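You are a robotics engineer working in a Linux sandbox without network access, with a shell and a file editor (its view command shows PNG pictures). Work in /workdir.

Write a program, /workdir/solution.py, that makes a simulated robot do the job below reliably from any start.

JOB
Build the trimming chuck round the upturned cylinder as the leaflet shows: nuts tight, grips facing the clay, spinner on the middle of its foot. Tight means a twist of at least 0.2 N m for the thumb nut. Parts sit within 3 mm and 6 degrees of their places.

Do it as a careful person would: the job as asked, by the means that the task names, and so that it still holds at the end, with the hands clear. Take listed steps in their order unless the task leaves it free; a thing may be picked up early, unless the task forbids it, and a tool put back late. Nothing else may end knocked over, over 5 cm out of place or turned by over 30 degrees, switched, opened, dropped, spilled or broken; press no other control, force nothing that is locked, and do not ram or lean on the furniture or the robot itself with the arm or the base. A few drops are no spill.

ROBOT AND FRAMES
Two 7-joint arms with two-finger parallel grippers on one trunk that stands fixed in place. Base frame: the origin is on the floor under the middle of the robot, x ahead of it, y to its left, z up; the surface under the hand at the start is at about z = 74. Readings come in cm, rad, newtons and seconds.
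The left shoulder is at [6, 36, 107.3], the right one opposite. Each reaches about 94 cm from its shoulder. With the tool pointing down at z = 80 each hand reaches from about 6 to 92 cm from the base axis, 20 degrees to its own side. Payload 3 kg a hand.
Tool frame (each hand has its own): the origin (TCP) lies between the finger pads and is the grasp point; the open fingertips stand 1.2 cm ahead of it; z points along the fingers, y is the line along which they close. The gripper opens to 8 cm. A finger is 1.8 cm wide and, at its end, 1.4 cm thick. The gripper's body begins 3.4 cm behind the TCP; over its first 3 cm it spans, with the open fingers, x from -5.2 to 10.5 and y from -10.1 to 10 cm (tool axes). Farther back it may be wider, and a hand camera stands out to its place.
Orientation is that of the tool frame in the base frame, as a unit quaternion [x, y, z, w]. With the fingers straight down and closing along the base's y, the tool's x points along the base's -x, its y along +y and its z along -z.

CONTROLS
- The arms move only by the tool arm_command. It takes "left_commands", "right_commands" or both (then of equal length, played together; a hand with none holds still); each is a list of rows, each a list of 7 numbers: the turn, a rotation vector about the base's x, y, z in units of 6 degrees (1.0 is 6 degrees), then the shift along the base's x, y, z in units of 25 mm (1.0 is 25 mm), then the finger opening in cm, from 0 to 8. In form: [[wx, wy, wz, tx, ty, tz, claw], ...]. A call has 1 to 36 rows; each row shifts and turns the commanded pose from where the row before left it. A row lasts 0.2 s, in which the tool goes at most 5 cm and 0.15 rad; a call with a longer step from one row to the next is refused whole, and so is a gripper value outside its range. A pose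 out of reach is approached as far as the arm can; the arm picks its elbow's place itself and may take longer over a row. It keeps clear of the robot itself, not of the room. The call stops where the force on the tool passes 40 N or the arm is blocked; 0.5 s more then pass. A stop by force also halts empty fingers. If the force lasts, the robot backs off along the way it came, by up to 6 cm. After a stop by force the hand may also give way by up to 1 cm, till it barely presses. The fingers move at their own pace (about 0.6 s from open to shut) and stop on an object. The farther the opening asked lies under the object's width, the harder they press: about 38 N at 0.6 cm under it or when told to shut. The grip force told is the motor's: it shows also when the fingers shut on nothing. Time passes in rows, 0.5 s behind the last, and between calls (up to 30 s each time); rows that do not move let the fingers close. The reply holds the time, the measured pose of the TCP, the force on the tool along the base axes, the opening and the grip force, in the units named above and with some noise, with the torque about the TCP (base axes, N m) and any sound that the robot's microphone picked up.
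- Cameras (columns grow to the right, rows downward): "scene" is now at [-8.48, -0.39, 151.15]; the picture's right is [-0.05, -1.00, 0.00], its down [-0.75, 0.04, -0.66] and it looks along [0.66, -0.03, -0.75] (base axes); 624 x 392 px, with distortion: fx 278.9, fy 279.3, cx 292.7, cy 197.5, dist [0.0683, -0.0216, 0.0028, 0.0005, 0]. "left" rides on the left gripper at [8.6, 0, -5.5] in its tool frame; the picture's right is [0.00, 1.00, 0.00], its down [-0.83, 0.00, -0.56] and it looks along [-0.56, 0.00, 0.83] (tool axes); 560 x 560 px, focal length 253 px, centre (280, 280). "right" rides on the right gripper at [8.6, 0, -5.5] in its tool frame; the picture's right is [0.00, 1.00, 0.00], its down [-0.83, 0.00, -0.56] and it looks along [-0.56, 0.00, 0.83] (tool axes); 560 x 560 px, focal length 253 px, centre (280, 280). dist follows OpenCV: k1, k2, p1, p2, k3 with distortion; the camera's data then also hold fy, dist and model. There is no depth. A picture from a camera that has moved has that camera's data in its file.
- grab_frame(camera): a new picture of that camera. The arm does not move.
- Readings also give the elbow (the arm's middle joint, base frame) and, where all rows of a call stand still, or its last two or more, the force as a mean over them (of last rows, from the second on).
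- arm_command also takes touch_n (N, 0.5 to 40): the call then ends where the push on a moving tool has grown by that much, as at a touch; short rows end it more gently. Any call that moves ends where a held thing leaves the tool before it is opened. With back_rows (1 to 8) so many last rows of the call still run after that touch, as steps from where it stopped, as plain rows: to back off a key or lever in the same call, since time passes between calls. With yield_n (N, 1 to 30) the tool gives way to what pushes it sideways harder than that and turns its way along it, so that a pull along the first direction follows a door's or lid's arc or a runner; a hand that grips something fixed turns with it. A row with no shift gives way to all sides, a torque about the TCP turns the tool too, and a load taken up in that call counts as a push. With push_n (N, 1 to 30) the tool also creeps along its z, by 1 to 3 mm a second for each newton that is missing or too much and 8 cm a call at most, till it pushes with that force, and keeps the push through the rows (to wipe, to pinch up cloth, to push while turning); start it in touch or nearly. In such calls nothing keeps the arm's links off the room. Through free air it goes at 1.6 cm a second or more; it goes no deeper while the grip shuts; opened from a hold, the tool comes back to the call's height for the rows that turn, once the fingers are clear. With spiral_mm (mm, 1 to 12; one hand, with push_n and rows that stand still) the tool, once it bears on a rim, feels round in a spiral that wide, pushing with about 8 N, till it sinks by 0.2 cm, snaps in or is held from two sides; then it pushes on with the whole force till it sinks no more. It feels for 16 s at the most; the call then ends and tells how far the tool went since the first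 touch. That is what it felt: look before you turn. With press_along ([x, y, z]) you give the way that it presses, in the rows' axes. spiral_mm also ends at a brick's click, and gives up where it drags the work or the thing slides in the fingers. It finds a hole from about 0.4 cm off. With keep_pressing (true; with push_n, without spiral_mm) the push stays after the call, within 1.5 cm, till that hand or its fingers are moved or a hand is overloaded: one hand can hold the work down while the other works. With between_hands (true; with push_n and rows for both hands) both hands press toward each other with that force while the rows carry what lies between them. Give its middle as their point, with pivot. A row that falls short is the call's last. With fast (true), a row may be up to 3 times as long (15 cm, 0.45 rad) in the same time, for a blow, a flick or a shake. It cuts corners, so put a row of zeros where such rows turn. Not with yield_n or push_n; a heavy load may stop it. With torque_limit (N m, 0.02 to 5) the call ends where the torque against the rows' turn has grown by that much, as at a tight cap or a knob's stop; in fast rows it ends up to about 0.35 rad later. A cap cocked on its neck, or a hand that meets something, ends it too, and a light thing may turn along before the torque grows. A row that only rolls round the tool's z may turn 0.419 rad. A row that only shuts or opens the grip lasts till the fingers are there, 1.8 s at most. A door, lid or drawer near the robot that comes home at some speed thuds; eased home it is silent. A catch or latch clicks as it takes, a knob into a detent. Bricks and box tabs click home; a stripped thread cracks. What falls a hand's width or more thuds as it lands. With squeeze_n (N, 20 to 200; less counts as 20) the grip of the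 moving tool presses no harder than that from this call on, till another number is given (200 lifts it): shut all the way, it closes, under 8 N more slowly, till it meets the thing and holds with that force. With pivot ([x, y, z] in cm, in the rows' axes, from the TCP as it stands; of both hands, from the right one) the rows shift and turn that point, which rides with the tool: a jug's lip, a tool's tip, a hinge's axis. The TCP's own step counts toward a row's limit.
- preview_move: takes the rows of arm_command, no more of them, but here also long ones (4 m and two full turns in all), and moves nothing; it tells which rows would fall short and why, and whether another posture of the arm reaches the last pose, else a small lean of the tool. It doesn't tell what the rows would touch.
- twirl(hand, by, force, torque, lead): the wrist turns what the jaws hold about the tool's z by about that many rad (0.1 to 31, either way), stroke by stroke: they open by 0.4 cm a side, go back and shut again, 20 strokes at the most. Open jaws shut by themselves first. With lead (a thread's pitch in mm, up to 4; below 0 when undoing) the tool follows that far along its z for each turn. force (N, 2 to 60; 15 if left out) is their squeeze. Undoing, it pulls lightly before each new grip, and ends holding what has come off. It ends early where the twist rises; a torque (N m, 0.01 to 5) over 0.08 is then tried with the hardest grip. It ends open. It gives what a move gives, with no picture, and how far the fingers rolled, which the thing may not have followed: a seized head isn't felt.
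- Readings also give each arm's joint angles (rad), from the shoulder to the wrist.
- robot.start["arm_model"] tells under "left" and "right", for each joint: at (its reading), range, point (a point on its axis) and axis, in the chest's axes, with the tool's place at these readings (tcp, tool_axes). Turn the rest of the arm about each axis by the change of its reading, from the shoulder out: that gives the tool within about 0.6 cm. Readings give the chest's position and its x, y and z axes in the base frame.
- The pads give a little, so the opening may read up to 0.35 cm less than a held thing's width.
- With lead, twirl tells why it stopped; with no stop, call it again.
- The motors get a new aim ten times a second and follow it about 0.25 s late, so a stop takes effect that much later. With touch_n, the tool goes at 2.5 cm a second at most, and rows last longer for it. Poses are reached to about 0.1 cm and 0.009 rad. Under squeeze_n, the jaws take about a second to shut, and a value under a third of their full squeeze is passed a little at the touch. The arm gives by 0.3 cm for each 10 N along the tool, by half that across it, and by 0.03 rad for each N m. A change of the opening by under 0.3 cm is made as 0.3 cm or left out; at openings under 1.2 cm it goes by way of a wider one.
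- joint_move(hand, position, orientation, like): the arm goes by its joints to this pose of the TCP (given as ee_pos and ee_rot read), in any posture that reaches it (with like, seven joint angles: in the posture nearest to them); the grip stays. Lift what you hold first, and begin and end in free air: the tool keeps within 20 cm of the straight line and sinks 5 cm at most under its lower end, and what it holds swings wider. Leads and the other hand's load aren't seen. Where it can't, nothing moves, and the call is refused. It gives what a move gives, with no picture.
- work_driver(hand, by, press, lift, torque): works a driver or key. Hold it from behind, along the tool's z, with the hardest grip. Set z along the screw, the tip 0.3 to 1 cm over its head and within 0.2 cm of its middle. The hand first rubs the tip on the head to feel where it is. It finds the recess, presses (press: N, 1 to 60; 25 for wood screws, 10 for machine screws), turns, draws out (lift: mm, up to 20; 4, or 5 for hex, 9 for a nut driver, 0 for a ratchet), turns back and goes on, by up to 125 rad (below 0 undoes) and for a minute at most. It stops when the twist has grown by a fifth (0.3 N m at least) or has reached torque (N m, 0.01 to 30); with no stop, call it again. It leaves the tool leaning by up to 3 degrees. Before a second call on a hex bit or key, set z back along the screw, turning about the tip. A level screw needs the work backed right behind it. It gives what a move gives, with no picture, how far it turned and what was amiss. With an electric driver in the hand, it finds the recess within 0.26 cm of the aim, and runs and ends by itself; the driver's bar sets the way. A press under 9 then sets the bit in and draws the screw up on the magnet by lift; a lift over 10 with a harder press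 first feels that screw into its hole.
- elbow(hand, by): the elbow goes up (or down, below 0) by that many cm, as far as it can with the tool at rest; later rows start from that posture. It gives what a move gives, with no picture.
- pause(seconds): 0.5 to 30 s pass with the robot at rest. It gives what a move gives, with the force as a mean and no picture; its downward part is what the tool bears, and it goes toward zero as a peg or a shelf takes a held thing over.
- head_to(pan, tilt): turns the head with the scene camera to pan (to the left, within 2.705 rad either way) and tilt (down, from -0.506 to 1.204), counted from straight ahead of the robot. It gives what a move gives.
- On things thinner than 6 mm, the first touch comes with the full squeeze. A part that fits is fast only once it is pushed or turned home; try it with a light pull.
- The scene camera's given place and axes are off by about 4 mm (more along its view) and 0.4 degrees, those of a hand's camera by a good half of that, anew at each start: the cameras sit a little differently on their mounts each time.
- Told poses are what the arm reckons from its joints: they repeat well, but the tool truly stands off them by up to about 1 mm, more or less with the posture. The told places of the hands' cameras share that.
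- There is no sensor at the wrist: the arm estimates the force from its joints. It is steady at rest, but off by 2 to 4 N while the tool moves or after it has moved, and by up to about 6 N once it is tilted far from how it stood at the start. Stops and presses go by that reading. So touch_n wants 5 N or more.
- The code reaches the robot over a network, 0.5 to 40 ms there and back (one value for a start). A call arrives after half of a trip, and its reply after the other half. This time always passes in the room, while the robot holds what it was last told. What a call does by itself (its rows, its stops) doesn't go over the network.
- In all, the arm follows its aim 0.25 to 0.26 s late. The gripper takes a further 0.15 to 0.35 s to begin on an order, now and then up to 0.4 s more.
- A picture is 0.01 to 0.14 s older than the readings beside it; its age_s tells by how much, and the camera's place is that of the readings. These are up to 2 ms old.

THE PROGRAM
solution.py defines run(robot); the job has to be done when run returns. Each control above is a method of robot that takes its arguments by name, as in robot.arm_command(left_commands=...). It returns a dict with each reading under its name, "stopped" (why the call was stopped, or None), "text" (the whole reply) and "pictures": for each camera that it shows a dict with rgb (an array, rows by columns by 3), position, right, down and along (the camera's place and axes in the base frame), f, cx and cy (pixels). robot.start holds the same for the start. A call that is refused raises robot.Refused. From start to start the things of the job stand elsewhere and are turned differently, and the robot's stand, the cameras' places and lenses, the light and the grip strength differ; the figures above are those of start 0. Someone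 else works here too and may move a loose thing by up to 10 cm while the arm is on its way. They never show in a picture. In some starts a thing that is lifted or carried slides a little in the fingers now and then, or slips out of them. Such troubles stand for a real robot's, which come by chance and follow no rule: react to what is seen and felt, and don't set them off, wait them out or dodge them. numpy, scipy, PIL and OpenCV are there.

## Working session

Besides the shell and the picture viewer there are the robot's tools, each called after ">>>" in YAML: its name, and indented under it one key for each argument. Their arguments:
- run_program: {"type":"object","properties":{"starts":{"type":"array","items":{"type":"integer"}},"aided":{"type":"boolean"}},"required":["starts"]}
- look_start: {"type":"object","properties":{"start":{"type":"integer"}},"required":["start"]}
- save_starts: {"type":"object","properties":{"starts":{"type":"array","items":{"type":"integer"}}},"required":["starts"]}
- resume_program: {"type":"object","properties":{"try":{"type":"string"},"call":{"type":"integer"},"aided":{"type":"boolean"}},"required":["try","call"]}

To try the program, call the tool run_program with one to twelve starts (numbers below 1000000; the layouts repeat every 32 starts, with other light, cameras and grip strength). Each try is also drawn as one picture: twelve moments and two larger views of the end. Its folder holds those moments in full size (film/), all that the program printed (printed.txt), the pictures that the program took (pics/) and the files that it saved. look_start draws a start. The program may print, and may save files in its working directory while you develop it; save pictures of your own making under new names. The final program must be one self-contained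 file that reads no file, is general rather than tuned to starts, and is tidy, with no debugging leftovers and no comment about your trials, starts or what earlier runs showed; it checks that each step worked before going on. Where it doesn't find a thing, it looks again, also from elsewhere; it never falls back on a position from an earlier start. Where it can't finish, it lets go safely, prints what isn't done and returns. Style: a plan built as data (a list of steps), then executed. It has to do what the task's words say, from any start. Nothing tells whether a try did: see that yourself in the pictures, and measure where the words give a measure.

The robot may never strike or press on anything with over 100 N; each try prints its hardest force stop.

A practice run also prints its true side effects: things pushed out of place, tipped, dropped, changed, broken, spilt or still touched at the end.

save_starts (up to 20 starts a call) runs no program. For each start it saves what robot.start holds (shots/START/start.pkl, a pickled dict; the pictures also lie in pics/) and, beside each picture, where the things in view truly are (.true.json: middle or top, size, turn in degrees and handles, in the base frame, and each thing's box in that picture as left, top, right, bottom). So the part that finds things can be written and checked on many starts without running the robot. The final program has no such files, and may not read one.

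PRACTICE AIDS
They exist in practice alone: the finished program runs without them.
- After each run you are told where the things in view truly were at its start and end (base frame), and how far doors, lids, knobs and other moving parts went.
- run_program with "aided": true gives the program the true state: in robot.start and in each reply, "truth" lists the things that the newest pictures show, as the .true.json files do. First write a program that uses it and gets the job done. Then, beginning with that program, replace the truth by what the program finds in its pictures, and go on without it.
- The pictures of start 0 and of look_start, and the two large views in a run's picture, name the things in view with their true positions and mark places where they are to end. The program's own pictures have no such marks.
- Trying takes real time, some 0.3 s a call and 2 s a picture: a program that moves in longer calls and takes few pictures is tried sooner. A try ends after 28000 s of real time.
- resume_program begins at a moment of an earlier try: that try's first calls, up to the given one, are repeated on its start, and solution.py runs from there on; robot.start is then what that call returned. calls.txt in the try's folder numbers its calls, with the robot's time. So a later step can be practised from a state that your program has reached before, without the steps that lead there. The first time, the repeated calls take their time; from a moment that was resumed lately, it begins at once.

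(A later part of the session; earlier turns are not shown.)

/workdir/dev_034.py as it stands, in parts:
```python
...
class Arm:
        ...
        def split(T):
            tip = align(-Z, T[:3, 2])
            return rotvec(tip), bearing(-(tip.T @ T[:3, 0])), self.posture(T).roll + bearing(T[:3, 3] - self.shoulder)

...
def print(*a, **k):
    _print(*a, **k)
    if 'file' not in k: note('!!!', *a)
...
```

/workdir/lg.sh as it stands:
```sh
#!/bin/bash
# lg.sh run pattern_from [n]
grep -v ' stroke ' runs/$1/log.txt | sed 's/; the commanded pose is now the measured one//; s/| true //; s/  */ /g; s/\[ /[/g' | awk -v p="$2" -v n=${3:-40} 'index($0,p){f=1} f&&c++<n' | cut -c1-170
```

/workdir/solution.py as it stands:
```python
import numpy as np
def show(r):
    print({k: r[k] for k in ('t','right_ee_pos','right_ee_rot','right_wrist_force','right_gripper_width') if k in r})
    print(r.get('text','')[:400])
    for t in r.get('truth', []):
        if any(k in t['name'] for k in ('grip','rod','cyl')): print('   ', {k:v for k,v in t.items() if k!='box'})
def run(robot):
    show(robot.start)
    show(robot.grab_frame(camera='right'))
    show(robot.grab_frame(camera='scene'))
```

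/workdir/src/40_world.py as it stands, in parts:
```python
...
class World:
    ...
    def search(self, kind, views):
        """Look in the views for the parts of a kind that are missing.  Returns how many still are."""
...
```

>>> resume_program:
  try: "034_start90"
  call: 811
  aided: true

```text
start 90: the program ran to its end; ended at 1501 s after 2 calls; force stops 0; side effects: tc grip1 is still touched; picture: runs/035_start90/film.png
truly, at the start (base frame, cm): chuck plate middle [68.4, 0.9, 76.6], turned -90.0 degrees; chuck slider middle [44.1, 31.0, 74.9], turned 29.0 degrees; chuck rod middle [81.0, 36.0, 77.9], turned -90.0 degrees; rubber grip middle [65.6, -17.9, 75.9], turned 27.0 degrees; chuck slider middle [71.0, 29.5, 75.8], turned 0.0 degrees; chuck rod middle [81.0, 29.5, 77.9], turned -90.0 degrees; rubber grip middle [60.8, -23.6, 75.9], turned 118.0 degrees; chuck slider middle [93.9, 33.7, 74.9], turned 120.0 degrees; chuck rod middle [81.0, 23.0, 77.9], turned -90.0 degrees; rubber grip middle [82.9, -30.5, 75.9], turned 174.0 degrees; rim cushion middle [80.0, -22.2, 75.4], turned -169.0 degrees; leather-hard cylinder middle [69.8, -41.2, 76.7], turned 176.0 degrees; trimming spinner middle [71.5, -28.5, 75.6], turned -90.0 degrees; thumb nut middle [54.6, 22.2, 74.7], turned 12.0 degrees; thumb nut middle [73.6, 46.4, 74.7], turned -178.0 degrees; thumb nut middle [59.4, 29.7, 75.6], turned -19.0 degrees
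truly, at the end (base frame, cm): chuck plate middle [68.4, 0.9, 76.6], turned -91.0 degrees; chuck slider middle [64.8, 7.3, 77.1], turned 119.0 degrees; chuck rod middle [73.9, 0.8, 79.2], turned -91.0 degrees; rubber grip middle [65.6, -17.9, 75.9], turned 27.0 degrees; chuck slider middle [75.8, 0.8, 77.1], turned -1.0 degrees; chuck rod middle [65.6, -3.7, 79.2], turned -31.0 degrees; rubber grip middle [73.6, 0.7, 86.0], turned -1.0 degrees; chuck slider middle [64.5, -5.4, 77.1], turned -121.0 degrees; chuck rod middle [65.7, 5.5, 79.2], turned -61.0 degrees; rubber grip middle [82.9, -30.5, 75.9], turned 174.0 degrees; rim cushion middle [68.5, 0.9, 76.7], turned -169.0 degrees; leather-hard cylinder middle [68.5, 1.0, 81.4], turned -176.0 degrees; trimming spinner middle [71.5, -28.5, 75.6], turned -90.0 degrees; thumb nut middle [77.8, 0.8, 78.7], turned -8.0 degrees; thumb nut middle [63.6, -7.2, 78.7], turned -128.0 degrees; thumb nut middle [63.8, 9.1, 78.7], turned -104.0 degrees
oot_top_z': [76.2, 82.2]}
    {'name': 'rubber grip', 'centre': [73.6, 0.7, 86.0], 'size': [3.8, 2.4, 2.0], 'yaw': -1.0, 'tilt': 3, 'foot_top_z': [84.9, 87.1]}
    {'name': 'chuck rod', 'centre': [65.7, 5.5, 79.2], 'size': [1.2, 1.2, 6.0], 'yaw': -61.0, 'tilt': 0, 'foot_top_z': [76.2, 82.2]}
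    {'name': 'rubber grip', 'centre': [82.9, -30.5, 75.9], 'size': [3.8, 2.4, 2.0], 'yaw': 174.0, 'tilt': 0, 'foot_top_z': [74.9, 76.9]}
    {'name': 'leather-hard cylinder', 'centre': [68.5, 1.0, 81.4], 'size': [5.4, 5.4, 8.5], 'yaw': -176.0, 'tilt': 0, 'foot_top_z': [77.2, 85.7]}
{}
taken
    {'name': 'chuck rod', 'centre': [73.9, 0.8, 79.2], 'size': [1.2, 1.2, 6.0], 'yaw': -91.0, 'tilt': 0, 'foot_top_z': [76.2, 82.2]}
    {'name': 'rubber grip', 'centre': [65.6, -17.9, 75.9], 'size': [3.8, 2.4, 2.0], 'yaw': 27.0, 'tilt': 0, 'foot_top_z': [74.9, 76.9]}
    {'name': 'chuck rod', 'centre': [65.6, -3.7, 79.2], 'size': [1.2, 1.2, 6.0], 'yaw': -31.0, 'tilt': 0, 'foot_top_z': [76.2, 82.2]}
    {'name': 'rubber grip', 'centre': [73.6, 0.7, 86.0], 'size': [3.8, 2.4, 2.0], 'yaw': -1.0, 'tilt': 3, 'foot_top_z': [84.9, 87.1]}
    {'name': 'chuck rod', 'centre': [65.7, 5.5, 79.2], 'size': [1.2, 1.2, 6.0], 'yaw': -61.0, 'tilt': 0, 'foot_top_z': [76.2, 82.2]}
    {'name': 'rubber grip', 'centre': [82.9, -30.5, 75.9], 'size': [3.8, 2.4, 2.0], 'yaw': 174.0, 'tilt': 0, 'foot_top_z': [74.9, 76.9]}
    {'name': 'leather-hard cylinder', 'centre': [68.5, 1.0, 81.4], 'size': [5.4, 5.4, 8.5], 'yaw': -176.0, 'tilt': 0, 'foot_top_z': [77.2, 85.7]}
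{}
taken
    {'name': 'chuck rod', 'centre': [73.9, 0.8, 79.2], 'size': [1.2, 1.2, 6.0], 'yaw': -91.0, 'tilt': 0, 'foot_top_z': [76.2, 82.2]}
    {'name': 'rubber grip', 'centre': [65.6, -17.9, 75.9], 'size': [3.8, 2.4, 2.0], 'yaw': 27.0, 'tilt': 0, 'foot_top_z': [74.9, 76.9]}
    {'name': 'chuck rod', 'centre': [65.6, -3.7, 79.2], 'size': [1.2, 1.2, 6.0], 'yaw': -31.0, 'tilt': 0, 'foot_top_z': [76.2, 82.2]}
    {'name': 'rubber grip', 'centre': [73.6, 0.7, 86.0], 'size': [3.8, 2.4, 2.0], 'yaw': -1.0, 'tilt': 3, 'foot_top_z': [84.9, 87.2]}
    {'name': 'chuck rod', 'centre': [65.7, 5.5, 79.2], 'size': [1.2, 1.2, 6.0], 'yaw': -61.0, 'tilt': 0, 'foot_top_z': [76.2, 82.2]}
    {'name': 'rubber grip', 'centre': [82.9, -30.5, 75.9], 'size': [3.8, 2.4, 2.0], 'yaw': 174.0, 'tilt': 0, 'foot_top_z': [74.9, 76.9]}
    {'name': 'leather-hard cylinder', 'centre': [68.5, 1.0, 81.4], 'size': [5.4, 5.4, 8.5], 'yaw': -176.0, 'tilt': 0, 'foot_top_z': [77.2, 85.7]}
```

>>> resume_program:
  try: "034_start90"
  call: 818
  aided: true

```text
start 90: the program ran to its end; ended at 1517 s after 2 calls; force stops 0; side effects: tc grip1 is still touched; picture: runs/036_start90/film.png
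truly, at the start (base frame, cm): chuck plate middle [68.4, 0.9, 76.6], turned -90.0 degrees; chuck slider middle [44.1, 31.0, 74.9], turned 29.0 degrees; chuck rod middle [81.0, 36.0, 77.9], turned -90.0 degrees; rubber grip middle [65.6, -17.9, 75.9], turned 27.0 degrees; chuck slider middle [71.0, 29.5, 75.8], turned 0.0 degrees; chuck rod middle [81.0, 29.5, 77.9], turned -90.0 degrees; rubber grip middle [60.8, -23.6, 75.9], turned 118.0 degrees; chuck slider middle [93.9, 33.7, 74.9], turned 120.0 degrees; chuck rod middle [81.0, 23.0, 77.9], turned -90.0 degrees; rubber grip middle [82.9, -30.5, 75.9], turned 174.0 degrees; rim cushion middle [80.0, -22.2, 75.4], turned -169.0 degrees; leather-hard cylinder middle [69.8, -41.2, 76.7], turned 176.0 degrees; trimming spinner middle [71.5, -28.5, 75.6], turned -90.0 degrees; thumb nut middle [54.6, 22.2, 74.7], turned 12.0 degrees; thumb nut middle [73.6, 46.4, 74.7], turned -178.0 degrees; thumb nut middle [59.4, 29.7, 75.6], turned -19.0 degrees
truly, at the end (base frame, cm): chuck plate middle [68.4, 0.9, 76.6], turned -91.0 degrees; chuck slider middle [64.8, 7.3, 77.1], turned 119.0 degrees; chuck rod middle [73.9, 0.8, 79.2], turned -91.0 degrees; rubber grip middle [65.6, -17.9, 75.9], turned 27.0 degrees; chuck slider middle [75.8, 0.8, 77.1], turned -1.0 degrees; chuck rod middle [65.6, -3.7, 79.2], turned -31.0 degrees; rubber grip middle [73.2, 0.9, 81.9], turned -1.0 degrees; chuck slider middle [64.6, -5.4, 77.1], turned -121.0 degrees; chuck rod middle [65.7, 5.5, 79.2], turned -61.0 degrees; rim cushion middle [68.5, 0.9, 76.7], turned -169.0 degrees; leather-hard cylinder middle [68.5, 1.0, 81.4], turned -176.0 degrees; trimming spinner middle [71.5, -28.5, 75.6], turned -90.0 degrees; thumb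 nut middle [77.8, 0.8, 78.7], turned -8.0 degrees; thumb nut middle [63.6, -7.2, 78.7], turned -128.0 degrees; thumb nut middle [63.8, 9.1, 78.7], turned -104.0 degrees; trimming chuck leaflet middle [96.5, 3.0, 87.3], turned -90.0 degrees
 0.999, 0.0, 0.041]
right_wrist_f
    {'name': 'chuck rod', 'centre': [73.9, 0.8, 79.2], 'size': [1.2, 1.2, 6.0], 'yaw': -91.0, 'tilt': 1, 'foot_top_z': [76.2, 82.2]}
    {'name': 'rubber grip', 'centre': [65.6, -17.9, 75.9], 'size': [3.8, 2.4, 2.0], 'yaw': 27.0, 'tilt': 0, 'foot_top_z': [74.9, 76.9]}
    {'name': 'chuck rod', 'centre': [65.6, -3.7, 79.2], 'size': [1.2, 1.2, 6.0], 'yaw': -31.0, 'tilt': 0, 'foot_top_z': [76.2, 82.2]}
    {'name': 'rubber grip', 'centre': [73.2, 0.9, 81.9], 'size': [3.8, 2.4, 2.0], 'yaw': -1.0, 'tilt': 8, 'foot_top_z': [80.6, 83.1]}
    {'name': 'chuck rod', 'centre': [65.7, 5.5, 79.2], 'size': [1.2, 1.2, 6.0], 'yaw': -61.0, 'tilt': 0, 'foot_top_z': [76.2, 82.2]}
    {'name': 'leather-hard cylinder', 'centre': [68.5, 1.0, 81.4], 'size': [5.4, 5.4, 8.5], 'yaw': -176.0, 'tilt': 0, 'foot_top_z': [77.2, 85.7]}
{}
taken
    {'name': 'chuck rod', 'centre': [73.9, 0.8, 79.2], 'size': [1.2, 1.2, 6.0], 'yaw': -91.0, 'tilt': 1, 'foot_top_z': [76.2, 82.2]}
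    {'name': 'rubber grip', 'centre': [65.6, -17.9, 75.9], 'size': [3.8, 2.4, 2.0], 'yaw': 27.0, 'tilt': 0, 'foot_top_z': [74.9, 76.9]}
    {'name': 'chuck rod', 'centre': [65.6, -3.7, 79.2], 'size': [1.2, 1.2, 6.0], 'yaw': -31.0, 'tilt': 0, 'foot_top_z': [76.2, 82.2]}
    {'name': 'rubber grip', 'centre': [73.2, 0.9, 81.9], 'size': [3.8, 2.4, 2.0], 'yaw': -1.0, 'tilt': 8, 'foot_top_z': [80.6, 83.1]}
    {'name': 'chuck rod', 'centre': [65.7, 5.5, 79.2], 'size': [1.2, 1.2, 6.0], 'yaw': -61.0, 'tilt': 0, 'foot_top_z': [76.2, 82.2]}
    {'name': 'leather-hard cylinder', 'centre': [68.5, 1.0, 81.4], 'size': [5.4, 5.4, 8.5], 'yaw': -176.0, 'tilt': 0, 'foot_top_z': [77.2, 85.7]}
{}
taken
    {'name': 'chuck rod', 'centre': [73.9, 0.8, 79.2], 'size': [1.2, 1.2, 6.0], 'yaw': -91.0, 'tilt': 1, 'foot_top_z': [76.2, 82.2]}
    {'name': 'rubber grip', 'centre': [65.6, -17.9, 75.9], 'size': [3.8, 2.4, 2.0], 'yaw': 27.0, 'tilt': 0, 'foot_top_z': [74.9, 76.9]}
    {'name': 'chuck rod', 'centre': [65.6, -3.7, 79.2], 'size': [1.2, 1.2, 6.0], 'yaw': -31.0, 'tilt': 0, 'foot_top_z': [76.2, 82.2]}
    {'name': 'rubber grip', 'centre': [73.2, 0.9, 81.9], 'size': [3.8, 2.4, 2.0], 'yaw': -1.0, 'tilt': 8, 'foot_top_z': [80.6, 83.1]}
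    {'name': 'chuck rod', 'centre': [65.7, 5.5, 79.2], 'size': [1.2, 1.2, 6.0], 'yaw': -61.0, 'tilt': 0, 'foot_top_z': [76.2, 82.2]}
    {'name': 'leather-hard cylinder', 'centre': [68.5, 1.0, 81.4], 'size': [5.4, 5.4, 8.5], 'yaw': -176.0, 'tilt': 0, 'foot_top_z': [77.2, 85.7]}
```

```bash
cd /workdir && cp dev_034.py solution.py && python - <<'E'
import glob,re
rows=[]
for f in sorted(glob.glob('runs/03[0-4]_*/log.txt')):
    step=None;cur=[]
    for l in open(f):
        if '=====' in l:
            if step=='grip': rows.append((f[5:16],cur))
            step='grip' if 'a grip' in l else None; cur=[]
        elif step:
            w=l.split('] ',1)[1].strip()
            w=re.sub(r'\s+',' ',w).replace('[ ','[')
            if w.startswith('load'):
                m=re.findall(r'\[([^\]]*)\]',w); ch=[float(x) for x in m[1].split()]; ro=[float(x) for x in m[2].split()]
                if any(ch): cur.append(f'SLID{ch} r{ro[1]}')
            if w.startswith(('touch','push','spiral')): cur.append(w.split('[')[0].strip()+(' F'+w.split('[')[1].split(']')[0] if w.startswith('push') else ''))
            if w.startswith('home'): cur.append(w.split('|')[0][10:])
for n,c in rows: print(n,' | '.join(c)[:200])
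E
```

```text
Traceback (most recent call last):
  File "<stdin>", line 10, in <module>
IndexError: list index out of range
```

```bash
cd /workdir && python - <<'E'
import glob,re
rows=[]
for f in sorted(glob.glob('runs/03[24]_*/log.txt')):
    step=None;cur=[]
    for l in open(f):
        if '=====' in l:
            if step=='grip': rows.append((f[5:17],cur))
            step='grip' if 'a grip' in l else None; cur=[]
        elif step and l.startswith('['):
            w=l.split('] ',1)[1].strip()
            w=re.sub(r'\s+',' ',w).replace('[ ','[')
            if w.startswith('load'):
                m=re.findall(r'\[([^\]]*)\]',w); ch=[float(x) for x in m[1].split()]; ro=[float(x) for x in m[2].split()]
                if any(ch): cur.append(f'SLID{ch} r{ro[1]}')
            if w.startswith(('touch','push','spiral')): cur.append(w.split('[')[0].strip().replace('touch','t').replace('push again','pa').replace('push','p')+(' F'+w.split('[')[1].split(']')[0].split()[-1] if w.startswith('push') else ''))
            if w.startswith('home'): cur.append(' '.join(w.split('|')[0][10:].replace('[',' ').replace(']',' ').split()[:4]))
for n,c in rows: print(n[9:].strip('/l'),'|'.join(c)[:130])
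E
```

```text
74 SLID[-0.1, -0.03, 0.07] r-1.34|t 1.12|p 0.07 F18.1|0.84 -0.04 0.07 0.
74 t 1.15|p -0.07 F16.4|0.73 -0.04 -0.03 0.01
74 t 1.15|p -0.09 F18.8|0.71 0.07 0.04 0.01
75 t -0.05|p -0.09 F20.3|0.55 -0.08 -0.04 0.
75 t 1.2|p -0.01 F24.3|0.78 0.06 -0.02 0.01
75 t 1.13|p -0.06 F16.4|0.84 0. -0.04 0.03
76 t 1.11|p -0.07 F18.2|0.89 0.07 -0.02 -0.
76 t 1.16|p -0.07 F15.9|0.84 0.03 -0.04 0.01
76 SLID[0.11, -0.01, 0.11] r3.01|t 1.21|p -0.01 F19.2|0.77 0.04 0.05 0.01
79 t 1.14|p -0.05 F14.5|-0.2 0.04 0.04 0.|0.74 0.07 0.04 -0.01
79 t 1.19|p 0.01 F16.5|0.77 -0.05 -0.04 0.03
79 t 1.13|p 0.0 F17.|0.81 0.09 0.05 -0.
80 t 1.22|p -0.01 F17.2|0.56 0.02 0.02 0.01
80 t 1.24|p 0.02 F19.5|0.6 0.02 -0.09 0.01
80 t 1.13|p -0.08 F17.7|0.8 0.07 0.03 0.01
81 t 1.08|p -0.1 F11.8|0.61 0.06 -0.02 0.01
81 t 1.09|p -0.06 F12.3|0.61 0.06 -0.07 0.
81 t 1.06|p -0.07 F15.9|0.84 0.07 0.04 -0.
82 t -0.06|p -0.08 F17.3|0.4 -0.08 0.06 0.
82 t 1.16|p -0.04 F18.6|0.8 0.07 0.01 0.02
82 t 1.08|p -0.08 F16.3|0.88 0.1 0.07 -0.01
83 t 0.15|p 0.1 F18.8|0.45 0.06 -0.02 0.01
83 t 1.32|p 0.11 F19.5|0.81 0.1 -0.03 0.01
83 t 1.13|p -0.14 F16.|0.83 0.06 0.03 -0.
84 t 1.06|p -0.13 F14.|0.86 0.06 -0.02 -0.
84 SLID[-0.04, -0.04, 0.02] r-1.26|t 1.2|p -0.08 F19.5|0.87 0.09 -0.03 -0.
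84 t 1.07|p -0.09 F14.4|0.84 0.07 0.06 0.01
85 t 1.02|p -0.24 F16.|0.48 -0.09 0.02 0.01
85 t 1.11|p -0.12 F18.9|0.8 0.06 -0.07 0.01
85 t 1.04|p -0.09 F17.|0.93 0.03 0.06 0.
86 t 1.03|p -0.21 F12.3|0.58 -0.01 0.05 0.01
86 t 1.13|p -0.09 F16.|0.55 0.06 -0.06 -0.01
86 SLID[0.0, -0.0, -0.05] r0.0|t 1.19|p 0.06 F18.3|0.68 0.05 0.06 0.01
108 t 1.25|p 0.01 F21.4|0.5 -0.02 -0.04 0.
108 t 1.24|p -0.01 F16.2|0.85 -0.03 -0.07 0.01
108 t 1.02|p -0.14 F17.|0.91 0.03 0.05 0.01
109 t 1.12|p -0.03 F13.8|0.96 0.08 0.06 -0.
109 t 1.13|p -0.02 F14.9|0.48 0.03 0.02 0.01
109 t 1.02|p -0.14 F14.6|0.82 0.07 0. -0.01
110 SLID[-0.15, 0.0, 0.04] r1.69|t 0.02|p -0.01 F22.1|0.42 0.21 -0.04 0.01
110 t 1.07|p -0.11 F20.4|0.7 0. 0.05 0.01
110 t 0.04|p 0.02 F16.1|0.88 0.07 0.04 -0.01
87 SLID[-0.0, -0.0, 0.27] r-0.0|t 1.12|p 0.06 F17.6|0.52 0.06 0.03 0.01
87 t 1.2|p 0.05 F20.8|0.9 0.03 -0.09 0.
87 t 1.13|p -0.06 F18.7|0.77 0.05 0.07 0.01
88 t 0.91|p -0.07 F18.1|0.54 -0.04 0.04 0.01
88 t 1.13|p -0.03 F20.5|0.58 0.03 -0.06 0.01
88 SLID[0.0, 0.0, -0.03] r0.0|t 1.23|p 0.0 F21.4|0.89 0.05 0.01 -0.01
89 t 1.25|p 0.0 F15.8|0.54 -0.03 0.03 -0.
89 SLID[-0.0, -0.0, 0.03] r0.0|t 1.08|p -0.11 F15.5|0.59 0.07 0.04 -0.
89 t 1.09|p -0.09 F17.6|0.74 0.07 0.01 0.01
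92 t 1.21|p -0.07 F15.2|0.61 -0.12 0.05 0.
92 t 1.14|p -0.04 F17.2|0.57 0. -0.05 0.01
92 t 1.17|p -0.07 F18.4|0.87 0.04 0.05 -0.
93 t 1.58|p 1.45 F5.4|t 1.57|p 1.53 F4.4|spiral 0.22|0.57 -0.07 -0.02 0.01
93 t 1.28|p 0.0 F19.3|0.62 0.03 -0.09 0.
93 t 1.22|p 0.06 F21.7|0.76 0.08 0.07 0.02
94 t 1.26|p 0.06 F16.|0.89 0.07 0.04 -0.01
94 t 1.18|p -0.02 F16.3|0.56 0.06 -0.04 0.01
94 t 1.2|p 0.03 F17.5|0.82 0.07 0.08 0.
95 t 1.2|p -0.02 F17.6|0.97 0.07 0.07 0.02
95 t 1.1|p 1.1 F2.9|t 1.24|p 1.13 F3.1|spiral -0.18|0.87 0.01 -0.06 0.01
95 t 1.53|p 0.27 F2.7|pa 0.25 F25.|0.94 0.05 0. -0.
99 t 1.34|p 0.1 F22.4|0.99 0.06 -0. -0.
99 t 1.15|p -0.08 F22.1|0.88 0.06 0.03 0.02
99 t 1.35|p 0.05 F16.7|0.88 0. 0.09 0.
```

```bash
cd /workdir && head -c 1200 runs/036_start90/printed.txt; echo; head -c 700 runs/035_start90/printed.txt; grep -h SOUND runs/03*/log.txt | cut -d']' -f2 | sort | uniq -c; sed -n 1,330p src/60_planner.py | grep -n 'def ' 
```

```text
{'t': 1517.2, 'right_ee_pos': [73.73, 0.89, 82.69], 'right_ee_rot': [0.01, 0.999, 0.0, 0.041], 'right_wrist_force': [-4.6, -0.9, 18.0], 'right_gripper_width': 2.35}
t: 1517.2
left_ee_pos: [36.91, 41.92, 105.07]
left_ee_rot: [0.003, 1.0, -0.004, -0.001]
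left_wrist_force: [-0.1, -0.3, -0.7]
left_ft_torque: [0.01, 0.05, 0.01]
left_gripper_width: 5.98
left_finger_force: 0.1
left_joint angles: [2.175, 0.951, -2.436, 2.751, 0.59, 1.272, -0.71]
left_elbow: [-2.09, 14.79, 130.79]
right_ee_pos: [73.73, 0.89, 82.69]
right_ee_rot: [0.01, 0.999, 0.0, 0.041]
right_wrist_f
    {'name': 'chuck rod', 'centre': [73.9, 0.8, 79.2], 'size': [1.2, 1.2, 6.0], 'yaw': -91.0, 'tilt': 1, 'foot_top_z': [76.2, 82.2]}
    {'name': 'rubber grip', 'centre': [65.6, -17.9, 75.9], 'size': [3.8, 2.4, 2.0], 'yaw': 27.0, 'tilt': 0, 'foot_top_z': [74.9, 76.9]}
    {'name': 'chuck rod', 'centre': [65.6, -3.7, 79.2], 'size': [1.2, 1.2, 6.0], 'yaw': -31.0, 'tilt': 0, 'foot_top_z': [76.2, 82.2]}
    {'name': 'rubber grip', 'centre': [73.2, 0.9, 81.9], 'size': [3.8, 2.4, 2.0], 'yaw': -1.0, 'tilt': 8, 'foot_top_z': [80.6, 83.1]}
    {'name': 'chuck rod', 'centre': [65.7, 5.5, 79.2], 'size': [1.2, 1.2, 6.0], 'yaw': -61.0, 'ti
{'t': 1501.0, 'right_ee_pos': [74.19, 0.72, 86.8], 'right_ee_rot': [0.009, 1.0, -0.002, 0.001], 'right_wrist_force': [-0.8, 2.3, -1.4], 'right_gripper_width': 2.26}
taken
    {'name': 'chuck rod', 'centre': [73.9, 0.8, 79.2], 'size': [1.2, 1.2, 6.0], 'yaw': -91.0, 'tilt': 0, 'foot_top_z': [76.2, 82.2]}
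    {'name': 'rubber grip', 'centre': [65.6, -17.9, 75.9], 'size': [3.8, 2.4, 2.0], 'yaw': 27.0, 'tilt': 0, 'foot_top_z': [74.9, 76.9]}
    {'name': 'chuck rod', 'centre': [65.6, -3.7, 79.2], 'size': [1.2, 1.2, 6.0], 'yaw': -31.0, 'tilt': 0, 'foot_top_z': [76.2, 82.2]}
    {'name': 'rubber grip', 'centre': [73.6, 0.7, 86.0], 'size': [3.8, 2.4, 2.0], 'yaw': -1.0, 'tilt': 3, 'foot_top_z': [84.9,      9  SOUND heard thud 
12:def holds_on(part):
38:def approach(tool):
42:def cheapest(costs, surcharge, tries=2500):
58:    def __init__(self, world, arms):
62:    def gaps(self, arm, tools, opening, solids, load=None):
73:    def crowding(self, arm, tools, opening, solids, load=None):
84:    def effort(self, arm, tools):
90:    def pick_checker(self, arm, part, holds):
98:        def check(k):
105:    def placing(self, arm, part, held, tool, width):
111:    def mounting(self, part, seat):
119:            def surcharge(k, j):
134:    def pinching(self, arm, part, before):
142:    def free_spots(self, part):
149:    def release_costs(self, kind, held):
159:    def setting_down(self, arm, part, held, width):
174:    def staging(self, part):
181:            def surcharge(k):
196:    def dragging(self, part):
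211:        def hardship(point):
226:    def remoteness(self, plate):
230:    def towing(self, origin):
249:    def next_move(self, parts, seat):
258:    def lookout(self, arm, point, distance, without=(), avoid=()):
267:        def surcharge(k):
275:    def route(self, arm, goal):
281:        def over(T, height, farthest=200):
305:    def strokes(self, nut, degrees):
```

```bash
cd /workdir && for r in 034_start93 034_start95; do echo $r; grep -n 'a grip' runs/$r/log.txt | head -3;  done; ./lg.sh 034_start93 'mount a grip 0' 18; echo; ./lg.sh 034_start95 'mount a grip 120' 36
```

```text
034_start93
265:[1456s c774 p87] ===== mount a grip 0 
287:[1519s c817 p95] ===== mount a grip 120 
299:[1568s c849 p100] ===== mount a grip -120 
034_start95
247:[1328s c697 p91] ===== mount a grip 0 
253:[1342s c709 p93] !!! mount a grip: the grip is not where it was 
267:[1395s c748 p99] ===== mount a grip 120 
[1456s c774 p87] ===== mount a grip 0 
[1459s c776 p88] follow grip 1.14 0.31 0.33 | at [77.77 -35.79 76. ] yaw 45 tilt 0
[1459s c776 p88] move grip right True 0.6 lean 0 0 open 4.2 
[1462s c778 p89] follow grip 0.98 0.26 0.54 | at [77.89 -35.8 75.78] yaw 45 tilt 1
[1462s c778 p89] move grip right True 0.9 lean 0 0 open 4.2 
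[1464s c780 p90] follow grip 0.96 0.25 0.53 | at [77.79 -35.88 76. ] yaw 45 tilt 0
[1464s c780 p90] move grip right True 0.5 lean 0 0 open 4.2 
[1466s c782 p91] follow grip 0.93 0.02 0.28 | at [77.81 -35.87 76. ] yaw 45 tilt 0
[1478s c791 p91] gripped 2.26 [0.4 0.5 0.7] 
[1478s c792 p92] record 1.41 -0.15 [-0.43 0.02 0.43] [0.11 -2.41 0.16] | at [77.78 -35.85 76. ] yaw 45 tilt 1
[1484s c796 p93] load [1.47 1.47 1.5 1.47 1.5 ] [0. 0. 0.] [-0. 0. 0.] | at [75.84 -3.16 86.09] yaw 4 tilt 0
[1484s c796 p93] plate 0.82 0.03 0.11 
[1490s c801 p93] touch 1.58 [-1. 1.9 3.8] [0.06 0.07] 
[1495s c802 p93] push 1.45 [-0.1 1.5 5.4] 
[1496s c804 p94] load [1.44 1.44 1.46 1.44 1.46] [-0. -0. 0.] [-0. 0. 0.] | at [75.4 -3.26 85.97] yaw 4 tilt 1
[1496s c804 p94] plate 0.82 0.03 0.08 
[1503s c809 p94] touch 1.57 [-1.4 2.5 0.6] [0.03 0.03] 
[1507s c810 p94] push 1.53 [-0.9 1.5 4.4] 

[1395s c748 p99] ===== mount a grip 120 
[1398s c750 p100] follow grip 1.11 0.08 1.55 | at [54.96 -6.66 75.34] yaw -70 tilt 19
[1398s c750 p100] move grip right True 2.7 lean 17 2 open 4.2 
[1402s c753 p101] follow grip 0.81 0.14 0.73 | at [54.89 -6.64 75.22] yaw -70 tilt 18
[1414s c762 p101] gripped 2.24 [0.3 0.7 1.2] 
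[1414s c763 p102] record 1.06 0.14 [0.22 -0.02 -0.23] [0.11 -0.38 -0.09] | at [54.94 -6.62 75.22] yaw -71 tilt 18
[1424s c768 p103] load [0.91 0.88 1.1 0.88 1.1 ] [0. 0. -0.] [-0. 0. 0.] | at [63.19 12.19 85.99] yaw 120 tilt 0
[1424s c768 p103] plate 1.12 0.07 0.15 
[1430s c773 p103] touch 1.1 [-0.5 2.5 0.7] [0.07 -0.03] 
[1434s c774 p103] push 1.1 [-0.7 1.5 2.9] 
[1436s c776 p104] load [0.92 0.89 1.1 0.88 1.1 ] [0. 0. 0.] [0. 0. 0.] | at [63.24 12.03 85.96] yaw 120 tilt 0
[1436s c776 p104] plate 1.09 0.03 0.1 
[1442s c781 p104] touch 1.24 [-0.9 1.9 1.8] [0.03 0.02] 
[1446s c782 p104] push 1.13 [0. 0.7 3.1] 
[1461s c783 p104] STOP stopped in row 2 (right hand): it sank and bears again, or is held from two sides 
[1462s c784 p104] spiral -0.18 [-1.3 -1.1 5.6] [0.19 -0.06] 
[1468s c789 p105] plate 1.1 0.01 0.09 
[1468s c789 p105] home grip 0.87 [0.01 -0.06 0.01] [-0.36 -0.25 0.89] | at [63.41 11.99 81.74] yaw 121 tilt 0
[1468s c789 p105] ===== mount a grip -120 
[1472s c791 p106] follow grip 0.81 0.23 1.69 | at [68.45 -29.46 75.75] yaw 126 tilt 27
[1472s c791 p106] move grip right True 2.5 lean 21 8 open 4.2 
[1474s c793 p107] follow grip 0.78 0.19 0.24 | at [68.37 -29.4 75.91] yaw 126 tilt 27
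[1484s c799 p107] gripped 2.24 [-1.5 1.3 0.4] 
[1484s c800 p108] record 0.95 -0.1 [-0.1 -0.04 0.2 ] [0.01 -1.51 -0.08] | at [68.36 -29.4 75.91] yaw 126 tilt 27
[1492s c806 p109] load [0.9 0.92 0.8 0.92 0.8 ] [0. 0. -0.] [0. 0. 0.] | at [63.17 3.55 86.29] yaw -120 tilt 1
[1492s c806 p109] plate 1.18 0.08 0.08 
[1499s c811 p109] touch 1.53 [-1.7 0.6 1.8] [0.03 0.01] 
[1504s c812 p109] push 0.27 [-4.3 -0.8 2.7] 
[1508s c813 p109] push again 0.25 [-9.2 -6.2 25. ] 
[1514s c818 p110] plate 1.23 0.03 0.11 
[1514s c818 p110] home grip 0.94 [0.05 0. -0. ] [-0.17 0.17 -0.12] | at [63.35 3.86 81.73] yaw -120 tilt 0
[1514s c818 p110] ===== mount a spinner 0 
[1518s c820 p111] follow spinner 0.89 0.3 2.55 | at [66.54 -23.51 75.59] yaw 4 tilt 0
[1518s c820 p111] move spinner right True 0.9 lean 0 0 open 5.54 
[1520s c822 p112] follow spinner 0.81 0.01 0.1 | at [66.54 -23.51 75.58] yaw 4 tilt 0
[1531s c831 p112] gripped 3.56 [0. 0.7 1.2] 
```

```bash
cd /workdir && python - <<'E'
import glob,re,collections
import numpy as np
H=dict(slider=.9,nut=.74,grip=.98,cushion=.45,cylinder=4.25,spinner=.67)
C=collections.defaultdict(list)
for f in sorted(glob.glob('runs/03[024]_*/log.txt')):
    last=None
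    for l in open(f):
        m=re.search(r'follow (\w+) (\S+) .*at \[\s*(\S+)\s+(\S+)\s+(\S+)\s*\] yaw (\S+) tilt (\S+)',l)
        if m: last=m
        m2=re.search(r'record (\S+) (\S+) \[([^\]]*)\]',l)
        if m2 and last and last[1] in H:
            z=float(last[5]); t=float(last[7]); k=last[1]
            if min(t,180-t)<5:
                dz=min((z-74-H[k]-b for b in (0,.9,2.19)),key=abs)
                C[k].append((dz,*map(float,m2[3].split()),f[5:17]))
for k,v in C.items():
    a=np.array([x[:4] for x in v]); off=np.abs(a[:,0])>0.035
    print(k,len(a),'off',off.sum(),'level rec',a[~off,1:].mean(0).round(2),a[~off,1:].std(0).round(2))
    for x in v:
        if abs(x[0])>0.035: print('    ',round(x[0],2),x[1:])
E
```

```text
slider 110 off 38 level rec [ 0.02 -0.    0.02] [0.1  0.02 0.06]
     0.05 (0.02, -0.05, 0.0, '030_start64/')
     -0.05 (0.07, 0.01, 0.03, '030_start66/')
     -0.05 (0.06, 0.01, -0.04, '030_start66/')
     -0.04 (0.04, -0.0, 0.03, '030_start67/')
     -0.07 (0.05, 0.0, 0.02, '030_start67/')
     0.04 (0.03, 0.05, -0.03, '030_start69/')
     -0.12 (0.09, -0.01, -0.05, '030_start72/')
     -0.07 (-0.01, -0.01, 0.06, '030_start73/')
     -0.19 (0.06, -0.01, -0.11, '030_start73/')
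     -0.04 (0.08, 0.01, -0.01, '030_start77/')
     0.08 (-0.06, 0.03, 0.15, '030_start91/')
     -0.04 (0.04, 0.03, -0.01, '030_start91/')
     -0.04 (-0.04, -0.01, 0.12, '032_start74/')
     -0.18 (0.01, 0.0, -0.06, '032_start75/')
     -0.06 (0.01, 0.0, 0.06, '032_start75/')
     0.04 (-0.02, -0.0, 0.11, '032_start78/')
     -0.05 (-0.01, -0.0, 0.0, '032_start78/')
     0.08 (-0.0, -0.03, 0.1, '032_start80/')
     0.11 (-0.09, -0.05, 0.16, '032_start80/')
     0.06 (0.08, -0.01, -0.04, '032_start81/')
     0.05 (0.06, -0.0, -0.03, '032_start81/')
     -0.04 (0.04, -0.01, 0.01, '032_start82/')
     -0.06 (0.02, -0.02, 0.06, '032_start83/')
     -0.04 (-0.03, -0.02, 0.1, '032_start83/')
     0.09 (0.01, 0.0, -0.01, '032_start84/')
     0.05 (0.05, 0.0, -0.03, '032_start84/')
     0.06 (0.05, -0.02, -0.04, '032_start85/')
     0.05 (0.05, -0.02, -0.05, '032_start85/')
     0.05 (0.05, -0.02, -0.08, '032_start85/')
     -0.06 (0.03, -0.02, -0.02, '034_start108')
     0.06 (-0.09, -0.0, 0.05, '034_start109')
     -0.05 (0.03, 0.01, -0.01, '034_start87/')
     0.05 (-0.03, 0.03, 0.0, '034_start90/')
     -0.13 (0.08, 0.02, -0.12, '034_start92/')
     -0.06 (0.03, -0.04, 0.04, '034_start93/')
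     -0.04 (0.01, -0.04, 0.07, '034_start94/')
     -0.17 (0.05, 0.01, 0.0, '034_start95/')
     -0.04 (0.04, 0.0, 0.02, '034_start99/')
nut 114 off 21 level rec [ 0.05 -0.   -0.  ] [0.07 0.02 0.08]
     -0.16 (0.11, -0.0, -0.14, '030_start67/')
     -0.14 (0.14, -0.0, -0.19, '030_start68/')
     0.04 (0.08, -0.02, -0.02, '030_start71/')
     -0.11 (0.12, 0.02, -0.1, '030_start91/')
     -0.2 (0.05, 0.0, -0.12, '032_start75/')
     0.09 (0.0, 0.0, 0.13, '032_start75/')
     0.09 (-0.08, -0.0, 0.14, '032_start78/')
     0.11 (-0.02, -0.04, 0.12, '032_start80/')
     0.04 (0.15, -0.01, -0.09, '032_start81/')
     0.04 (0.09, -0.0, -0.08, '032_start81/')
     0.05 (0.13, -0.02, -0.11, '032_start85/')
     0.04 (0.09, -0.01, -0.11, '032_start85/')
     -0.04 (0.11, -0.03, -0.08, '034_start108')
     0.1 (0.1, -0.01, 0.04, '034_start109')
     0.04 (-0.03, 0.03, 0.07, '034_start110')
     -0.11 (0.2, 0.01, -0.16, '034_start87/')
     0.04 (0.08, 0.0, -0.05, '034_start89/')
     0.04 (0.0, 0.0, 0.0, '034_start89/')
     0.04 (0.01, -0.01, 0.17, '034_start90/')
     -0.16 (0.1, 0.01, -0.18, '034_start92/')
     -0.07 (0.19, 0.02, -0.09, '034_start92/')
cylinder 34 off 15 level rec [-0.04  0.01  0.05] [0.04 0.02 0.04]
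     0.1 (-0.01, 0.02, 0.03, '030_start64/')
     0.04 (-0.01, -0.0, 0.04, '030_start66/')
     -0.08 (-0.06, 0.0, 0.01, '030_start67/')
     -0.04 (-0.04, -0.01, 0.05, '030_start68/')
     0.14 (-0.0, -0.01, 0.01, '030_start69/')
     -0.1 (-0.02, 0.0, 0.02, '030_start72/')
     -0.04 (-0.05, 0.01, 0.04, '030_start77/')
     -0.04 (-0.04, 0.03, 0.06, '030_start91/')
     -0.16 (-0.03, -0.01, 0.03, '032_start74/')
     -0.05 (-0.06, 0.02, 0.12, '032_start75/')
     -0.17 (-0.03, -0.0, 0.02, '032_start83/')
     -0.07 (-0.04, 0.02, 0.03, '034_start110')
     -0.06 (-0.02, -0.01, 0.03, '034_start87/')
     -0.15 (-0.02, 0.02, 0.02, '034_start93/')
     -0.14 (0.04, 0.02, -0.0, '034_start95/')
grip 130 off 32 level rec [-0.16 -0.01  0.1 ] [0.14 0.02 0.11]
     0.06 (-0.21, 0.0, 0.17, '030_start66/')
     -0.04 (0.02, -0.04, -0.01, '030_start67/')
     -0.12 (-0.24, 0.01, 0.04, '030_start67/')
     0.05 (-0.2, -0.03, 0.05, '030_start69/')
     0.06 (-0.01, -0.0, -0.01, '030_start69/')
     0.11 (-0.0, 0.01, 0.01, '030_start69/')
     4.54 (0.0, 0.0, 0.0, '030_start70/')
     -0.07 (-0.19, 0.03, 0.1, '030_start71/')
     0.06 (-0.4, -0.0, 0.3, '030_start72/')
     -0.18 (-0.15, -0.02, 0.08, '030_start73/')
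     -0.04 (-0.31, -0.01, 0.22, '030_start77/')
     -0.18 (-0.13, 0.0, 0.04, '032_start74/')
     -0.16 (-0.06, 0.0, -0.01, '032_start75/')
     -0.04 (-0.29, 0.01, 0.17, '032_start79/')
     -0.04 (0.03, -0.02, -0.04, '032_start79/')
     0.05 (-0.32, -0.0, 0.23, '032_start80/')
     0.04 (-0.3, -0.03, 0.15, '032_start81/')
     0.06 (-0.05, 0.04, 0.1, '032_start82/')
     0.05 (-0.04, 0.02, -0.07, '032_start85/')
     0.06 (0.03, 0.06, -0.07, '032_start85/')
     0.05 (-0.02, -0.01, -0.07, '032_start85/')
     -0.12 (-0.02, 0.0, -0.1, '032_start86/')
     0.04 (-0.02, -0.02, 0.03, '032_start86/')
     -0.1 (-0.04, 0.0, -0.16, '034_start108')
     -0.04 (-0.07, 0.0, 0.07, '034_start110')
     -0.06 (-0.09, -0.01, 0.01, '034_start87/')
     0.05 (-0.32, 0.01, 0.25, '034_start89/')
     -0.08 (-0.16, -0.01, 0.09, '034_start90/')
     0.12 (-0.43, 0.02, 0.43, '034_start93/')
     -0.05 (-0.41, -0.0, 0.15, '034_start94/')
     0.05 (-0.02, -0.05, 0.05, '034_start99/')
     -0.06 (-0.01, -0.0, -0.05, '034_start99/')
spinner 36 off 20 level rec [-0.21  0.01  0.15] [0.09 0.03 0.1 ]
     0.07 (-0.34, 0.0, 0.26, '030_start66/')
     -0.04 (-0.1, 0.01, 0.13, '030_start67/')
     -0.06 (-0.21, 0.0, 0.15, '030_start68/')
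     -0.09 (-0.18, 0.01, 0.11, '030_start70/')
     -0.21 (-0.14, 0.01, 0.04, '030_start72/')
     -0.18 (-0.07, 0.0, 0.06, '030_start77/')
     -0.17 (-0.14, 0.02, 0.04, '030_start91/')
     -0.2 (-0.04, -0.01, -0.01, '032_start74/')
     9.36 (-0.15, 0.0, 0.11, '032_start74/')
     -0.04 (-0.12, -0.01, 0.09, '032_start79/')
     0.06 (-0.26, -0.03, 0.25, '032_start80/')
     0.05 (-0.07, -0.04, 0.09, '032_start81/')
     -0.09 (-0.09, -0.0, -0.01, '032_start82/')
     -0.16 (-0.11, 0.01, 0.08, '032_start83/')
     0.08 (-0.23, 0.04, 0.13, '032_start85/')
     0.04 (-0.15, 0.04, 0.12, '032_start86/')
     -0.29 (-0.05, 0.02, -0.07, '034_start110')
     0.05 (-0.31, 0.0, 0.26, '034_start89/')
     -0.15 (-0.15, 0.02, -0.0, '034_start93/')
     0.05 (-0.06, -0.0, 0.04, '034_start99/')
cushion 32 off 11 level rec [-0.23  0.01  0.18] [0.06 0.02 0.06]
     -0.04 (-0.21, 0.01, 0.2, '030_start67/')
     -0.05 (-0.2, -0.01, 0.19, '030_start68/')
     -0.08 (-0.24, -0.01, 0.16, '030_start72/')
     -0.04 (-0.22, 0.03, 0.2, '032_start75/')
     0.07 (-0.27, -0.01, 0.2, '032_start82/')
     -0.04 (-0.22, -0.02, 0.22, '032_start83/')
     0.05 (-0.18, -0.0, 0.2, '034_start109')
     0.06 (-0.21, 0.0, 0.23, '034_start89/')
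     0.09 (-0.21, -0.01, 0.12, '034_start90/')
     -0.04 (-0.27, 0.02, 0.21, '034_start93/')
     0.05 (-0.27, 0.01, 0.27, '034_start99/')
```

```bash
cd /workdir && cat > solution.py <<'E'
import numpy as np
def show(r, tag):
    print(tag, [r[k] for k in ('t','right_ee_pos','right_wrist_force','right_gripper_width') if k in r], r.get('stopped'))
    for t in r.get('truth', []):
        if ('grip' in t['name'] or 'rod' in t['name']) and abs(t['centre'][0]-73.5)<2: print('   ', t['name'], t['centre'], t['tilt'], t['foot_top_z'])
def run(robot):
    show(robot.start, 'start')
    print(robot.start['text'][-420:])
    def go(dz, w, n=1, **k): 
        r = robot.arm_command(right_commands=[[0,0,0,0,0,dz/2.5/n,w]]*n+[[0,0,0,0,0,0,w]], **k); show(r, f'dz {dz} w {w}')
    go(0.375, 0)
    go(0, 3.2)
    show(robot.grab_frame(camera='right'), 'pic')
    go(4, 3.2, 4)
    show(robot.grab_frame(camera='right'), 'pic')
E
```

```text
(no output)
```

>>> resume_program:
  try: "034_start90"
  call: 818
  aided: true

```text
start 90: the program ran to its end; ended at 1522 s after 5 calls; force stops 0; side effects: none; picture: runs/037_start90/film.png
truly, at the start (base frame, cm): chuck plate middle [68.4, 0.9, 76.6], turned -90.0 degrees; chuck slider middle [44.1, 31.0, 74.9], turned 29.0 degrees; chuck rod middle [81.0, 36.0, 77.9], turned -90.0 degrees; rubber grip middle [65.6, -17.9, 75.9], turned 27.0 degrees; chuck slider middle [71.0, 29.5, 75.8], turned 0.0 degrees; chuck rod middle [81.0, 29.5, 77.9], turned -90.0 degrees; rubber grip middle [60.8, -23.6, 75.9], turned 118.0 degrees; chuck slider middle [93.9, 33.7, 74.9], turned 120.0 degrees; chuck rod middle [81.0, 23.0, 77.9], turned -90.0 degrees; rubber grip middle [82.9, -30.5, 75.9], turned 174.0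 degrees; rim cushion middle [80.0, -22.2, 75.4], turned -169.0 degrees; leather-hard cylinder middle [69.8, -41.2, 76.7], turned 176.0 degrees; trimming spinner middle [71.5, -28.5, 75.6], turned -90.0 degrees; thumb nut middle [54.6, 22.2, 74.7], turned 12.0 degrees; thumb nut middle [73.6, 46.4, 74.7], turned -178.0 degrees; thumb nut middle [59.4, 29.7, 75.6], turned -19.0 degrees
truly, at the end (base frame, cm): chuck plate middle [68.4, 0.9, 76.6], turned -91.0 degrees; chuck slider middle [64.8, 7.3, 77.1], turned 119.0 degrees; chuck rod middle [73.9, 0.8, 79.2], turned -91.0 degrees; rubber grip middle [65.6, -17.9, 75.9], turned 27.0 degrees; chuck slider middle [75.8, 0.8, 77.1], turned -1.0 degrees; chuck rod middle [65.6, -3.7, 79.2], turned -31.0 degrees; rubber grip middle [73.2, 0.8, 81.8], turned -1.0 degrees; chuck slider middle [64.6, -5.4, 77.1], turned -121.0 degrees; chuck rod middle [65.7, 5.5, 79.2], turned -61.0 degrees; rim cushion middle [68.4, 0.9, 76.7], turned -169.0 degrees; leather-hard cylinder middle [68.4, 1.0, 81.4], turned -176.0 degrees; trimming spinner middle [71.5, -28.5, 75.6], turned -90.0 degrees; thumb nut middle [77.8, 0.8, 78.7], turned -8.0 degrees; thumb nut middle [63.6, -7.2, 78.7], turned -128.0 degrees; thumb nut middle [63.8, 9.1, 78.7], turned -104.0 degrees; trimming chuck leaflet middle [96.5, 3.0, 87.3], turned -90.0 degrees
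start [1517.2, [73.73, 0.89, 82.69], [-4.6, -0.9, 18.0], 2.35] None
    chuck rod [73.9, 0.8, 79.2] 1 [76.2, 82.2]
    rubber grip [73.2, 0.9, 81.9] 8 [80.6, 83.1]
 -0.9, 18.0]
right_ft_torque: [-0.01, 0.72, -0.25]
right_gripper_width: 2.35
right_finger_force: 33.2
right_joint angles: [0.41, 0.984, 0.141, 1.204, -0.201, 0.895, 0.625]
right_elbow: [33.81, -22.59, 118.0]
right joints allow a turn about the tool's z of: [1.745, -4.538]
chest position: [-0.05, -0.01, 107.29]
chest axes: [[1.0, 0.0, 0.0007], [0.0, 1.0, 0.0001], [-0.0007, -0.0001, 1.0]]
head pan, tilt: [-0.08, 0.852]
dz 0.375 w 0 [1518.1, [73.68, 0.87, 82.64], [-1.4, 0.9, 10.5], 2.35] None
    chuck rod [73.9, 0.8, 79.2] 1 [76.2, 82.2]
    rubber grip [73.1, 0.9, 81.8] 8 [80.6, 83.1]
dz 0 w 3.2 [1520.2, [73.59, 0.85, 82.64], [1.4, 2.3, -2.9], 3.24] None
    chuck rod [73.9, 0.8, 79.2] 0 [76.2, 82.2]
    rubber grip [73.2, 0.8, 81.8] 1 [80.8, 82.8]
pic [] None
    chuck rod [73.9, 0.8, 79.2] 0 [76.2, 82.2]
    rubber grip [73.2, 0.8, 81.8] 1 [80.8, 82.8]
dz 4 w 3.2 [1521.8, [73.67, 0.76, 85.89], [0.2, 1.8, -2.1], 3.24] None
    chuck rod [73.9, 0.8, 79.2] 0 [76.2, 82.2]
    rubber grip [73.2, 0.8, 81.8] 1 [80.8, 82.8]
pic [] None
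    chuck rod [73.9, 0.8, 79.2] 0 [76.2, 82.2]
    rubber grip [73.2, 0.8, 81.8] 1 [80.8, 82.8]
```

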